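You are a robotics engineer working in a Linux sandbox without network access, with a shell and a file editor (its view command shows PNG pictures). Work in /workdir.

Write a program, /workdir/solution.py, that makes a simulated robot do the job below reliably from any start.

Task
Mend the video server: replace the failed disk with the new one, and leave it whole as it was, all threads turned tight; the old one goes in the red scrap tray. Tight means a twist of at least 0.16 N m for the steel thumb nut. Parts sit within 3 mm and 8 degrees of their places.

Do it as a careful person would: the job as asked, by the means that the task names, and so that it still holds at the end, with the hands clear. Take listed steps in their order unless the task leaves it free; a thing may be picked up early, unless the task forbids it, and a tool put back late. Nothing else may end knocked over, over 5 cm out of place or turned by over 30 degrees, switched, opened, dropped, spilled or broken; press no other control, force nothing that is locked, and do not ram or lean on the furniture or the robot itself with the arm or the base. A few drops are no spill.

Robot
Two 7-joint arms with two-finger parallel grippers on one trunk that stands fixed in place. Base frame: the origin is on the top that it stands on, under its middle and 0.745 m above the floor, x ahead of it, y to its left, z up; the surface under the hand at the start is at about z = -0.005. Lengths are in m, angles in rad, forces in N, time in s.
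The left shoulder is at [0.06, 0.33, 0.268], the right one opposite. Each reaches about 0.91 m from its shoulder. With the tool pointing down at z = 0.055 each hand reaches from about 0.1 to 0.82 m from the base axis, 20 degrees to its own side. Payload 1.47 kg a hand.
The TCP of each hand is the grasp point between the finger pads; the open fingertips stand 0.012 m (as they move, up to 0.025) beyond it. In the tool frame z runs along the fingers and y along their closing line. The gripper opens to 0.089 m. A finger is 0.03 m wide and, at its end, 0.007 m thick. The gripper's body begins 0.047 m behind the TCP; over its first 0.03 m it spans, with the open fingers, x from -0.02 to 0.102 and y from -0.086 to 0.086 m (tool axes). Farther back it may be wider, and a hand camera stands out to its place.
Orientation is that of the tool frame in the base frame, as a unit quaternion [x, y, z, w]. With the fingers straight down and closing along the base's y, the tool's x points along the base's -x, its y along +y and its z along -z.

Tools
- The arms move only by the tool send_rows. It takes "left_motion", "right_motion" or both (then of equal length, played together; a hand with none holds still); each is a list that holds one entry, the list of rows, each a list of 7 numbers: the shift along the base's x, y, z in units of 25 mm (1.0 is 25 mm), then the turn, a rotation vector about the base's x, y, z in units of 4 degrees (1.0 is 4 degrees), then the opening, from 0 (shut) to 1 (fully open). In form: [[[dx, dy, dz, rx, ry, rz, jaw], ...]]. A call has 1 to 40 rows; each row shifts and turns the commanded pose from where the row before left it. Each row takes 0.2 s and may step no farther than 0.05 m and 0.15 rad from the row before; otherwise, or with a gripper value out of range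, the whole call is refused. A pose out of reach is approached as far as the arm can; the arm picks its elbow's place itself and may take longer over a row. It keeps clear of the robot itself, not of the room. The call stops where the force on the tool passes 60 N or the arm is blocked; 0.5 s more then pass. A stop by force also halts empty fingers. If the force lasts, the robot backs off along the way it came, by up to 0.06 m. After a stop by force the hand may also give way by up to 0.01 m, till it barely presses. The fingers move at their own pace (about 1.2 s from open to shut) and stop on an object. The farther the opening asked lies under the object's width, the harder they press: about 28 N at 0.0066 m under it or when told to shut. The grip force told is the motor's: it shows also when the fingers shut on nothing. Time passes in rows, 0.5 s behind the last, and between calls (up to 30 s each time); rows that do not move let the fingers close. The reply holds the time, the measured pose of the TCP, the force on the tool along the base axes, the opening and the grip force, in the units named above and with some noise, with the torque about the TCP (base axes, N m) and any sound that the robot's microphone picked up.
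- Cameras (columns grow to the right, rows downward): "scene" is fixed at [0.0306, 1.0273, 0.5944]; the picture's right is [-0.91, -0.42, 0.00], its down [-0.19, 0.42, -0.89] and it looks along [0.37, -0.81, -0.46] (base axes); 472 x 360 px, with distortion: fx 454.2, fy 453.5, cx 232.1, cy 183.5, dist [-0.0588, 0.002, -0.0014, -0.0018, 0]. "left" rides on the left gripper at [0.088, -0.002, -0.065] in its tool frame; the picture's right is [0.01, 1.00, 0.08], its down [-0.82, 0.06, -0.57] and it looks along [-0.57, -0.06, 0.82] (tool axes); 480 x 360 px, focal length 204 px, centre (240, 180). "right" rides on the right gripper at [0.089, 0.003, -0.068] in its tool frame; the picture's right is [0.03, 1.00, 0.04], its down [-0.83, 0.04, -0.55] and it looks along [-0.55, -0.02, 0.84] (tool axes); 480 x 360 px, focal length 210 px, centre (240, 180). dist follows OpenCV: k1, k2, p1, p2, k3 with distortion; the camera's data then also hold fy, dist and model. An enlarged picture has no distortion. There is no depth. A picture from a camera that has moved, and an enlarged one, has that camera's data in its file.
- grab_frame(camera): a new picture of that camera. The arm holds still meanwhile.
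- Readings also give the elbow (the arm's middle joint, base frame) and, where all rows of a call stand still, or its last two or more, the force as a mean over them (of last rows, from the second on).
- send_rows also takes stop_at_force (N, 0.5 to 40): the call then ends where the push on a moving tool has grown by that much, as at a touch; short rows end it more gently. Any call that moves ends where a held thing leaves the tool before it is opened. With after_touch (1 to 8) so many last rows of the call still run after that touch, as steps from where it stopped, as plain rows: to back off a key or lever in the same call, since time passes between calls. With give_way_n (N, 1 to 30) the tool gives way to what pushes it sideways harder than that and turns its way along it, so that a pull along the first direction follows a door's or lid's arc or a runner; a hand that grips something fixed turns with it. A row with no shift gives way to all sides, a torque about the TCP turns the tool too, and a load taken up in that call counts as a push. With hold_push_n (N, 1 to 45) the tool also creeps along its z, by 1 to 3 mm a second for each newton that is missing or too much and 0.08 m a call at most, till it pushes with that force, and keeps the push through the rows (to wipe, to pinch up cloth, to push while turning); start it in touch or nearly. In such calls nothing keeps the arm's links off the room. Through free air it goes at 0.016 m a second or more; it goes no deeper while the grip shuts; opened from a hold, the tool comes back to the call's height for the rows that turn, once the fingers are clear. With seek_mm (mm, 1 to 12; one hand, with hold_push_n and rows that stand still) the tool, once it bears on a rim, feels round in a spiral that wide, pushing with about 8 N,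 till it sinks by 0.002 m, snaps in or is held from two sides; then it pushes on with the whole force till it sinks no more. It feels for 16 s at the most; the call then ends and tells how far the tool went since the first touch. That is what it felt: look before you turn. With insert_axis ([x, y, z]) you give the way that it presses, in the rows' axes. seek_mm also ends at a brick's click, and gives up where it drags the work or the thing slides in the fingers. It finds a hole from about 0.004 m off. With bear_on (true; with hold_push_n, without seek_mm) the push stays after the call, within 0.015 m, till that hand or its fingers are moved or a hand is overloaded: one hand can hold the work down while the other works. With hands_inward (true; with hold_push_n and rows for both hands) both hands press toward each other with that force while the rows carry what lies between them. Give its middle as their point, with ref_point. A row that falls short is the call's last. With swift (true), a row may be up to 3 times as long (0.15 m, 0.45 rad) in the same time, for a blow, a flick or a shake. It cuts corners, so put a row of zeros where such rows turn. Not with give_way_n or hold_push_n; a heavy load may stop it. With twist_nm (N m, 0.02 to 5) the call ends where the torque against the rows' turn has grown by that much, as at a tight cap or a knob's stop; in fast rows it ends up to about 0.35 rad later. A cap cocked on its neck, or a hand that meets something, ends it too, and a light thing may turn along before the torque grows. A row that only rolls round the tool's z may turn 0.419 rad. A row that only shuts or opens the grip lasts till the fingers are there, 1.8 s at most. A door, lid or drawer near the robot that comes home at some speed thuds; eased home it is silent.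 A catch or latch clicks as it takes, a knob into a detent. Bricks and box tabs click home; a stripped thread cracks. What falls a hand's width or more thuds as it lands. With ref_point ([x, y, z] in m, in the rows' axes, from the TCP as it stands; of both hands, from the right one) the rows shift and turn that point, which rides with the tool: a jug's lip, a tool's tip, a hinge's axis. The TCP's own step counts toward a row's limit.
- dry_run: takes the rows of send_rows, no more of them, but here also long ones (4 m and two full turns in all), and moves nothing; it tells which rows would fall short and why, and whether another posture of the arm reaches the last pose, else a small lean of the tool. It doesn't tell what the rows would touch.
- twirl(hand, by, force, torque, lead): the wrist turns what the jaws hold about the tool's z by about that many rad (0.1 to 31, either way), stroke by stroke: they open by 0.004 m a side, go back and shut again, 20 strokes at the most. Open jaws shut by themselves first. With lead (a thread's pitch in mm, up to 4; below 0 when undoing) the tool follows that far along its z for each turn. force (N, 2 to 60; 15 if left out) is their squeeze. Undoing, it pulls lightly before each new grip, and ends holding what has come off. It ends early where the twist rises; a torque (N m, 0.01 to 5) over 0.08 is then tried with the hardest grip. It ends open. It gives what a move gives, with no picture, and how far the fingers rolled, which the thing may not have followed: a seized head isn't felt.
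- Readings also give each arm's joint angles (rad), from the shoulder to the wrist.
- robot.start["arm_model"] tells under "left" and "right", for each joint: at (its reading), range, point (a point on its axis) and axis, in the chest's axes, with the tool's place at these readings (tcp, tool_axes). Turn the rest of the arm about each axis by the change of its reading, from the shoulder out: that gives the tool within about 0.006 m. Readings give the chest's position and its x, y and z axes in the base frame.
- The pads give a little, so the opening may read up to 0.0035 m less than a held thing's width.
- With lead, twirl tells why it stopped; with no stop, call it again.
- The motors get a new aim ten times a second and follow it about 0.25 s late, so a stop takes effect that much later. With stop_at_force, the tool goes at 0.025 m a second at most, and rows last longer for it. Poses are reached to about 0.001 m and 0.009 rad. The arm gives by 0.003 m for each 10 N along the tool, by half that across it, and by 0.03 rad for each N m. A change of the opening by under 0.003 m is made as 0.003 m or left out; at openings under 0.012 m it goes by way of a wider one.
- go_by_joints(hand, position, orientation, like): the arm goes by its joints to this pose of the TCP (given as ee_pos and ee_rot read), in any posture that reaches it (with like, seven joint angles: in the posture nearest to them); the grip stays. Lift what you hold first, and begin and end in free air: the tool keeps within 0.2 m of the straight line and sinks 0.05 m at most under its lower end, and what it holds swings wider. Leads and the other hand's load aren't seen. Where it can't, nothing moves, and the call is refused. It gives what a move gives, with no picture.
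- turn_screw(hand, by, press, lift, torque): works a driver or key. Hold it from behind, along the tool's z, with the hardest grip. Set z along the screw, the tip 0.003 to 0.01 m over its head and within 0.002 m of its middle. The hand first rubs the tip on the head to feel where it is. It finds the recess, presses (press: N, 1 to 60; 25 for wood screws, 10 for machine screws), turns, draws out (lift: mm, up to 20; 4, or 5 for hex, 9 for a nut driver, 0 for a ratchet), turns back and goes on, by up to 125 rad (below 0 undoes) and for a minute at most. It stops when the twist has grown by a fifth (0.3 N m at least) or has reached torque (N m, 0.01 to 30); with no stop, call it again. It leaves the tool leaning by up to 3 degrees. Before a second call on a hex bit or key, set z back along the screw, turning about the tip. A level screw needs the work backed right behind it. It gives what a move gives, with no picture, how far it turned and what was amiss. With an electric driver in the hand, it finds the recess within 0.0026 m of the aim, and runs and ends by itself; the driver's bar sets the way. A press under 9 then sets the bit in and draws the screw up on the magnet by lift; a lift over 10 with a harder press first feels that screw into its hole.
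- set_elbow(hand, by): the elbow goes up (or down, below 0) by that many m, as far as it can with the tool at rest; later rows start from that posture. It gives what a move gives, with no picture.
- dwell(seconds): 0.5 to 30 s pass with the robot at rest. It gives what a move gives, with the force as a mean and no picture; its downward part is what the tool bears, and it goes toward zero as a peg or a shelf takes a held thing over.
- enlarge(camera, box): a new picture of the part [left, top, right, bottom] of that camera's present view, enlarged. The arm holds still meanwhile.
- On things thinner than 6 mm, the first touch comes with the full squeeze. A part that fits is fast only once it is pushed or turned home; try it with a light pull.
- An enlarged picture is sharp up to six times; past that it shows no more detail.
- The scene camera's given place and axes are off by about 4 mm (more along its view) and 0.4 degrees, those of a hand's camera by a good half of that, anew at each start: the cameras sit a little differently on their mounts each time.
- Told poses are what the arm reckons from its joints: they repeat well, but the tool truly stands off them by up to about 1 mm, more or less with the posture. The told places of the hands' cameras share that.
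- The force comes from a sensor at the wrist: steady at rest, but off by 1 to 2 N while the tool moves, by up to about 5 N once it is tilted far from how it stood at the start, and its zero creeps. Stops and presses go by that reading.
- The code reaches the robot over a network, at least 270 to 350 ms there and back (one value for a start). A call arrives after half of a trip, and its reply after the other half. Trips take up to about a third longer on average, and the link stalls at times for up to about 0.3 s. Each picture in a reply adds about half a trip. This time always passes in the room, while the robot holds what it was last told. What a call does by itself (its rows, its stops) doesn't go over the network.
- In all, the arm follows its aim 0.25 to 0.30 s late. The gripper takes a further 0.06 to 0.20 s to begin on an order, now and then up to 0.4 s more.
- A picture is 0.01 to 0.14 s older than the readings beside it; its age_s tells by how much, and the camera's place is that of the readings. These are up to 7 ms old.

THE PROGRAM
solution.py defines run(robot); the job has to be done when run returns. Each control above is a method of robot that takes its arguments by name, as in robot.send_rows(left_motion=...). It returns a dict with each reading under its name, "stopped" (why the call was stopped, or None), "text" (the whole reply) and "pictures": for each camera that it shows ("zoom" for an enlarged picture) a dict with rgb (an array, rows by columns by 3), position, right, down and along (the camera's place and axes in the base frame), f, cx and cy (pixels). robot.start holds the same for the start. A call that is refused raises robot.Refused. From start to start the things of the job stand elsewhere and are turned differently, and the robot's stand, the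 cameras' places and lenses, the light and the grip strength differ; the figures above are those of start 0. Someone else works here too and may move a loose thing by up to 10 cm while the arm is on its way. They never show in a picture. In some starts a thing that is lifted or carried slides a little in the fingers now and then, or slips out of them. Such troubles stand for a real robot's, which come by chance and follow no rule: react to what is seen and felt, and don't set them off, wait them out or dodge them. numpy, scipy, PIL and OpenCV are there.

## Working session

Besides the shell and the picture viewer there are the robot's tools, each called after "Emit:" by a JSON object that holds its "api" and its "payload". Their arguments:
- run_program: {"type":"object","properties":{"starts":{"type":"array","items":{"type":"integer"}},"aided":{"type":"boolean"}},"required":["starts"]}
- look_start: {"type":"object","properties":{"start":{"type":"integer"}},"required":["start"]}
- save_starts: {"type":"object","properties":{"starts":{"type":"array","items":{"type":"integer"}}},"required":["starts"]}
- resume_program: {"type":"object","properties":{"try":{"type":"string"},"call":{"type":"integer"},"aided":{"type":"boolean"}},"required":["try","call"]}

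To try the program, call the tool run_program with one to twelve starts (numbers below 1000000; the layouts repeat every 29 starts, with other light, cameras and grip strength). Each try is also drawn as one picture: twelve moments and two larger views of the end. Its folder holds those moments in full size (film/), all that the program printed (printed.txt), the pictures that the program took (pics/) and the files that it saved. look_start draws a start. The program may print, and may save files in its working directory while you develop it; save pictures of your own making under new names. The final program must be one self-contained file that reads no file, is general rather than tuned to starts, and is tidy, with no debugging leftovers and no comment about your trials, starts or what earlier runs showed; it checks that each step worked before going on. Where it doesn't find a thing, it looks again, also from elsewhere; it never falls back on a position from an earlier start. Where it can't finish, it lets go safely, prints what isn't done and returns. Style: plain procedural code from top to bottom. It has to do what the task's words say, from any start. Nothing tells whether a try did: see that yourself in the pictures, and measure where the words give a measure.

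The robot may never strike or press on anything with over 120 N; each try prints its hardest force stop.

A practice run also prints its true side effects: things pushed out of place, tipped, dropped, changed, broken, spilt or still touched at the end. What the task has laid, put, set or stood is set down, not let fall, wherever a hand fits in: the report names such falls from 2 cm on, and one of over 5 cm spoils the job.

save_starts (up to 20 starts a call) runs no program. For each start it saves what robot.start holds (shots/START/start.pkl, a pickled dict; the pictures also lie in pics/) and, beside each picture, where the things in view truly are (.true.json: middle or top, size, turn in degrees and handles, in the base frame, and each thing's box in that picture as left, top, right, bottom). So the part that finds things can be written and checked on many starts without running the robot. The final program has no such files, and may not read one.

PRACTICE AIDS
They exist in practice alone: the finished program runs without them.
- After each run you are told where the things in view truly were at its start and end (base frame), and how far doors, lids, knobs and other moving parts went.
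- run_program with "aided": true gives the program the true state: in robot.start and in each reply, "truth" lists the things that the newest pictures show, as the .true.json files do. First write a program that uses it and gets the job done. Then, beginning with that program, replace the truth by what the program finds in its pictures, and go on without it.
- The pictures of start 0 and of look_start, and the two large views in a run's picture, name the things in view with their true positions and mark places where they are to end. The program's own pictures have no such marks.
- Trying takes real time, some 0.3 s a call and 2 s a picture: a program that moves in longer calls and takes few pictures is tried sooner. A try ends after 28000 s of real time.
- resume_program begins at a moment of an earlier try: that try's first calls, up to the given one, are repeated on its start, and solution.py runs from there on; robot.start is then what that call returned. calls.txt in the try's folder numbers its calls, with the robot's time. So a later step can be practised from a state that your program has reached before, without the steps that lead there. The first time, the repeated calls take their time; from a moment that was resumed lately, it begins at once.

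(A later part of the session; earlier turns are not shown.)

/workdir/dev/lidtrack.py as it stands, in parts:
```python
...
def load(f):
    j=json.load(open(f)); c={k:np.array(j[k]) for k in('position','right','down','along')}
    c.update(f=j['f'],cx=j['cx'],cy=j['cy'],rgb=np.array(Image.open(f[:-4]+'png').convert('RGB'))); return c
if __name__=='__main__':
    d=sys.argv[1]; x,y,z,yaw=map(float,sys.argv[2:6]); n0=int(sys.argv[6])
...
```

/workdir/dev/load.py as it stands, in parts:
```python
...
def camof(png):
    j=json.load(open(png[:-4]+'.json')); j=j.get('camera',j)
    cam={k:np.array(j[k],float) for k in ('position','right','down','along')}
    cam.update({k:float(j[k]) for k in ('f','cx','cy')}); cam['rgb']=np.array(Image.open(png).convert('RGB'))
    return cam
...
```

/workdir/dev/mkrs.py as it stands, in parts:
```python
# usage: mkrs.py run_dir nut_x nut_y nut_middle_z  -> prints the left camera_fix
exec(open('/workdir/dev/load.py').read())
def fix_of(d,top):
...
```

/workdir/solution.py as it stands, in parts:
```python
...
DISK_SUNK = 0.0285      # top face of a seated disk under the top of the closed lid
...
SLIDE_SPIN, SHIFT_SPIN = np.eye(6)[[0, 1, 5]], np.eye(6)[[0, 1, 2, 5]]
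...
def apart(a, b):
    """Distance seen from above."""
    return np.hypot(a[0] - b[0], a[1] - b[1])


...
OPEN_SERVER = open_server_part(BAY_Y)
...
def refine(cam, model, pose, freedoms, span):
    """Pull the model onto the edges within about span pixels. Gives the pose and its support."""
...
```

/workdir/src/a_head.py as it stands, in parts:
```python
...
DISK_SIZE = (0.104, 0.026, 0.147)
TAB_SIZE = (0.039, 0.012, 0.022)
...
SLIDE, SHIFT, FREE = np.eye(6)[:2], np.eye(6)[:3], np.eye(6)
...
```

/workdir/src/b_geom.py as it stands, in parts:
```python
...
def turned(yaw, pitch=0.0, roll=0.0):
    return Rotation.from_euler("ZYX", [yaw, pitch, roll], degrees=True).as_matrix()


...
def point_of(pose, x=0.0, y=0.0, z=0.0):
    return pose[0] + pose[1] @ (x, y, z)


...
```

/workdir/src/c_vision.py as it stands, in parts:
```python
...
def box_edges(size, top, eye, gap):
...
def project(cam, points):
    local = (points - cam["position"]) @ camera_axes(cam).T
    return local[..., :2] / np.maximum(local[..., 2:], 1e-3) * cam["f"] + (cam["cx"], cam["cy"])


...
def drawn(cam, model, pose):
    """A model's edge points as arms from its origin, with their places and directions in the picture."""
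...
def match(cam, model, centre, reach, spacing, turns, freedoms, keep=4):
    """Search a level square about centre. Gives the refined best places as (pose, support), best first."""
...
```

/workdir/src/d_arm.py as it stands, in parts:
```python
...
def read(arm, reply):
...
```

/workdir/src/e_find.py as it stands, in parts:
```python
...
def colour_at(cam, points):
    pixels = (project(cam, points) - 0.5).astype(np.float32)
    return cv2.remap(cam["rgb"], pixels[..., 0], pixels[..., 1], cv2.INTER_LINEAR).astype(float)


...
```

View /workdir/dev/s.png

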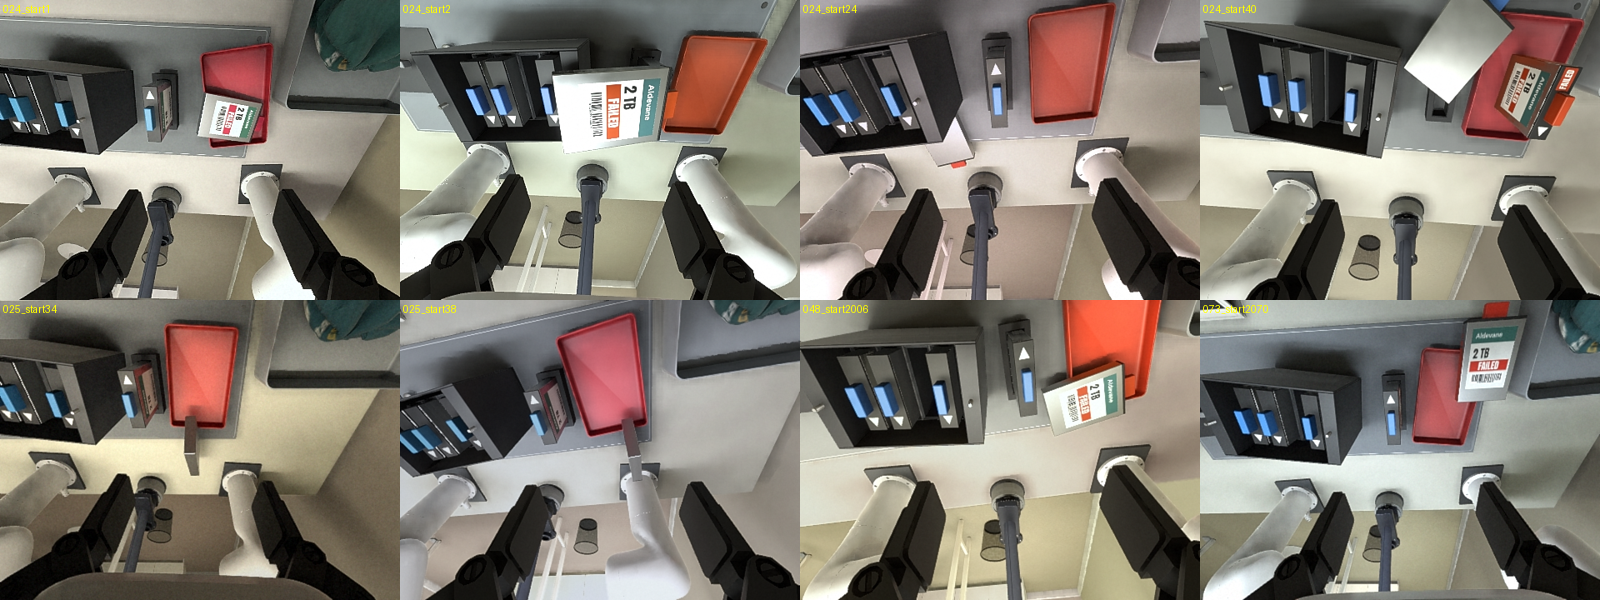

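```bash
cd /workdir && cat > dev/fd.py <<'E'
exec(open('/workdir/dev/load.py').read())
import time
from multiprocessing import Pool
def whole_disk_edges(eye):
    top = DISK_SIZE[2] / 2
    return np.vstack([box_edges(DISK_SIZE, top, eye, 0.012), box_edges(TAB_SIZE, top + TAB_SIZE[2], eye, 0.008)])
def suits(cam,pose):
    tab,body=[colour_at(cam,np.array([[point_of(pose,x,0,z) for x in xs]]))[0] for xs,z in (((-0.008,0,0.008),0.087),((-0.04,0,0.04),-0.05))]
    f=lambda c:np.median((c[:,0]-c[:,2])/(np.maximum(c[:,0],c[:,2])+10))
    return f(tab),f(body)
cases={"024_start1":((178,180,183),(.347,-.156)),"024_start2":((182,184,186),(.32,-.02)),"024_start24":((177,179,181),(.331,-.085)),"025_start34":((216,218,221),(.399,-.162)),"025_start38":((194,196,198),(.394,-.23)),"048_start2006":((277,279,281),(.36,-.1)),"073_start2070":((241,244,247),(.39,-.1))}
def job(a):
    d,n,c=a; cam=camof(f'runs/{d}/pics/{n}_right.png'); t=time.process_time(); found=[]
    for level,lie in ((0.02,(0,90)),(0.05,(0,90)),(0.05,(90,0)),(0.2,(0,90))):
        turns=[turned(yaw,*lie) for yaw in range(0,360,6)]
        found+=match(cam,whole_disk_edges,np.array([*c,level]),0.25,0.008,turns,FREE,keep=6)
    found=sorted([(s,p,suits(cam,p)) for p,s in found],key=lambda i:-i[0])
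    ok=[f for f in found if f[2][0]>0.3 and f[2][1]<0.3]
    im=cv2.resize(cam['rgb'],None,fx=2,fy=2)
    for (s,p,_),col in zip(ok[:1],((0,255,0),)):
        for u in drawn(cam,whole_disk_edges,p)[1]: cv2.circle(im,(int(2*u[0]),int(2*u[1])),2,col,-1)
    u=project(cam,ok[0][1][0])*2 if ok else np.array([480,360]); u=np.clip(u,(160,120),(800,600)).astype(int)
    im=im[u[1]-120:u[1]+120,u[0]-160:u[0]+160].copy()
    cv2.putText(im,f"{d[9:]}:{n} {ok[0][0]:.2f}" if ok else d,(3,16),0,0.55,(255,255,0),2)
    return f"{d} {n} {time.process_time()-t:.1f}s top {found[0][0]:.2f} | "+" ".join(f"{s:.2f}{np.round(p[0]*1000).astype(int)}" for s,p,c in ok[:3]),cv2.resize(im,(224,168))
if __name__=='__main__':
    cv2.setNumThreads(1)
    R=Pool(4).map(job,[(d,ns[k],c) for k in range(3) for d,(ns,c) in cases.items()])
    for r in sorted(r[0] for r in R): print(r)
    Image.fromarray(np.vstack([np.hstack([r[1] for r in R[7*k:7*k+7]]) for k in range(3)])).save('dev/s.png')
E
OMP_NUM_THREADS=1 python3 -W ignore dev/fd.py
```

```text
024_start1 178 1.6s top 0.63 | 0.63[ 312 -221   -3] 0.35[ 346 -155   61] 0.29[ 332 -229   58]
024_start1 180 1.6s top 0.67 | 0.67[ 301 -213   21] 0.67[ 301 -213   21] 0.50[ 281 -217   44]
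024_start1 183 1.6s top 0.55 | 0.55[ 312 -241   -3] 0.51[ 317 -250  -31] 0.42[ 350 -220   15]
024_start2 182 1.6s top 0.64 | 
024_start2 184 1.7s top 0.58 | 0.55[323 -30 195]
024_start2 186 1.7s top 0.63 | 
024_start24 177 1.7s top 0.60 | 
024_start24 179 1.5s top 0.64 | 
024_start24 181 1.6s top 0.69 | 
025_start34 216 1.6s top 0.50 | 0.37[479 -18  55]
025_start34 218 1.6s top 0.63 | 
025_start34 221 1.6s top 0.61 | 
025_start38 194 1.7s top 0.51 | 0.42[ 459 -130 -130] 0.31[ 377 -137   79]
025_start38 196 1.5s top 0.63 | 
025_start38 198 1.5s top 0.57 | 
048_start2006 277 1.8s top 0.59 | 0.58[ 308 -189    2] 0.57[ 307 -186    6] 0.36[ 355 -118   62]
048_start2006 279 1.7s top 0.60 | 0.47[ 296 -189   25] 0.46[ 296 -189   25]
048_start2006 281 1.7s top 0.62 | 
073_start2070 241 1.6s top 0.56 | 0.54[ 456 -278   28]
073_start2070 244 1.5s top 0.62 | 0.62[ 445 -279   34] 0.62[ 445 -279   33]
073_start2070 247 1.5s top 0.65 | 0.52[ 453 -272   35] 0.46[ 453 -279   34] 0.14[300 -62 -65]
```

View /workdir/dev/s.png

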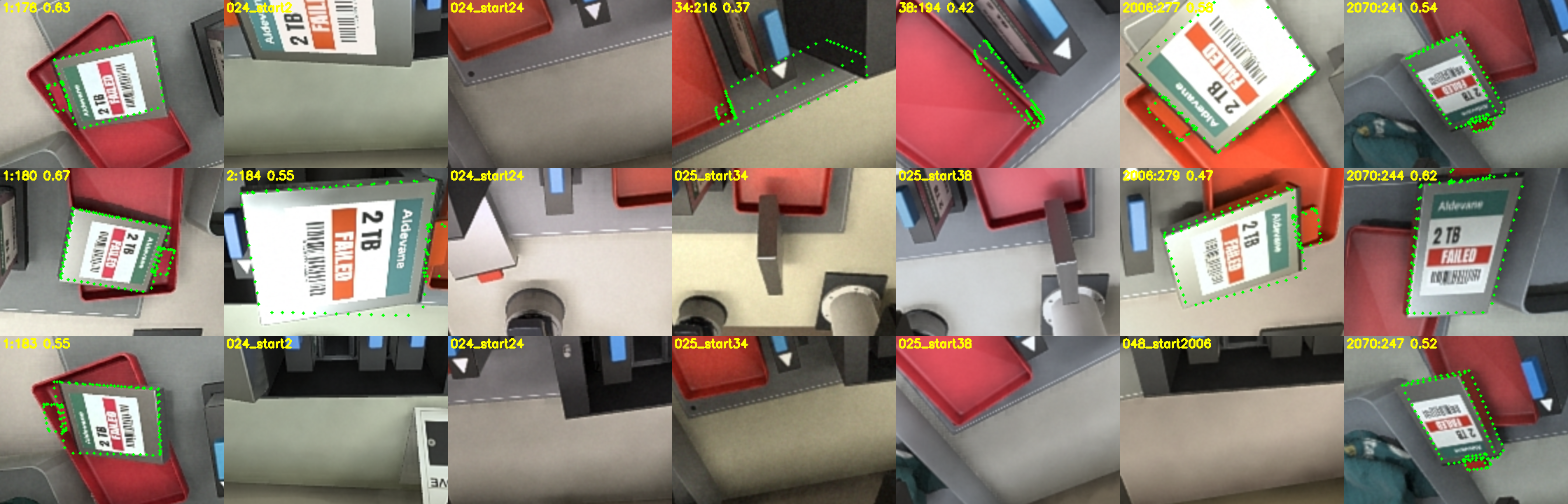

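```bash
cd /workdir && cat > dev/ba.py <<'E'
exec(open('/workdir/dev/load.py').read())
S={2068:(.355,.080,.103,11),2069:(.366,.120,.101,8),2071:(.335,.141,.108,10),2072:(.340,.094,.107,5),2073:(.330,.089,.102,-9),2074:(.354,.074,.106,1),2075:(.372,.143,.106,9),2076:(.295,.066,.102,1),2078:(.342,.134,.102,7),2079:(.325,.134,.108,2),2080:(.295,.098,.107,1)}
cols=[]
for n,(x,y,z,a) in S.items():
    server=(np.array([x,y,z+0.088]),turned(a)); good=[]
    for p in sorted(glob.glob(f'runs/073_start{n}/pics/*.png'),key=lambda p:int(os.path.basename(p).split('_')[0]))[3:]:
        cam=camof(p)
        if apart(cam['position'],server[0])>0.15 or cam['f']>300: continue
        pose,s=refine(cam,OPEN_SERVER.model,server,SHIFT_SPIN,5)
        if s>0.53 and cam['position'][2]<0.40: good.append((cam,pose))
    ims=[]
    for cam,pose in (good[0],good[-1]):
        gx,gy=np.meshgrid(np.linspace(.075,-.075,150),np.linspace(.11,-.11,220),indexing='ij')
        ims.append(colour_at(cam,pose[0]+np.dstack([gx,gy,0*gx-DISK_SUNK])@pose[1].T).astype(np.uint8))
    c=np.vstack(ims); cv2.putText(c,str(n),(3,14),0,0.5,(255,255,0),1); cols.append(np.pad(c,((0,8),(0,4),(0,0)),constant_values=255))
cols.append(0*cols[0])
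Image.fromarray(np.vstack([np.hstack(cols[:6]),np.hstack(cols[6:])])).save('dev/s.png')
E
python3 -W ignore dev/ba.py; md5sum solution.py runs/073_start2080/solution.py; grep -niE "start [0-9]|trial|debug|truth|todo" solution.py; tail -8 solution.py
```

```text
524b453bb20f08d2187b4ec38a69051c  solution.py
524b453bb20f08d2187b4ec38a69051c  runs/073_start2080/solution.py
        ("screwing on the left nut", put_nut_on, left, scene, left_nut),
        ("making sure that the lid is in its place", check_lid, left, scene),
    ]
    while steps and attempt(*steps[0]):
        steps.pop(0)
    for arm in (left, right):
        attempt(f"parking the {arm.name} hand", park, arm)
    print("Not done: " + ", ".join(name for name, *_ in steps) if steps else "The server is mended.")
```

View /workdir/dev/s.png

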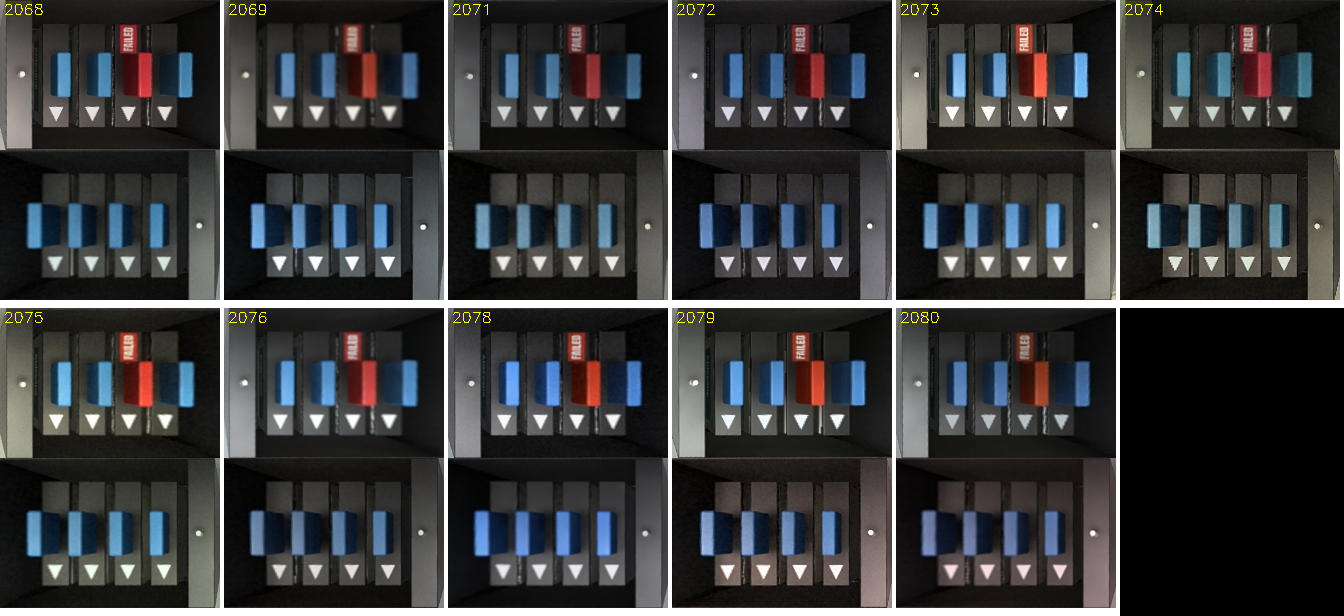

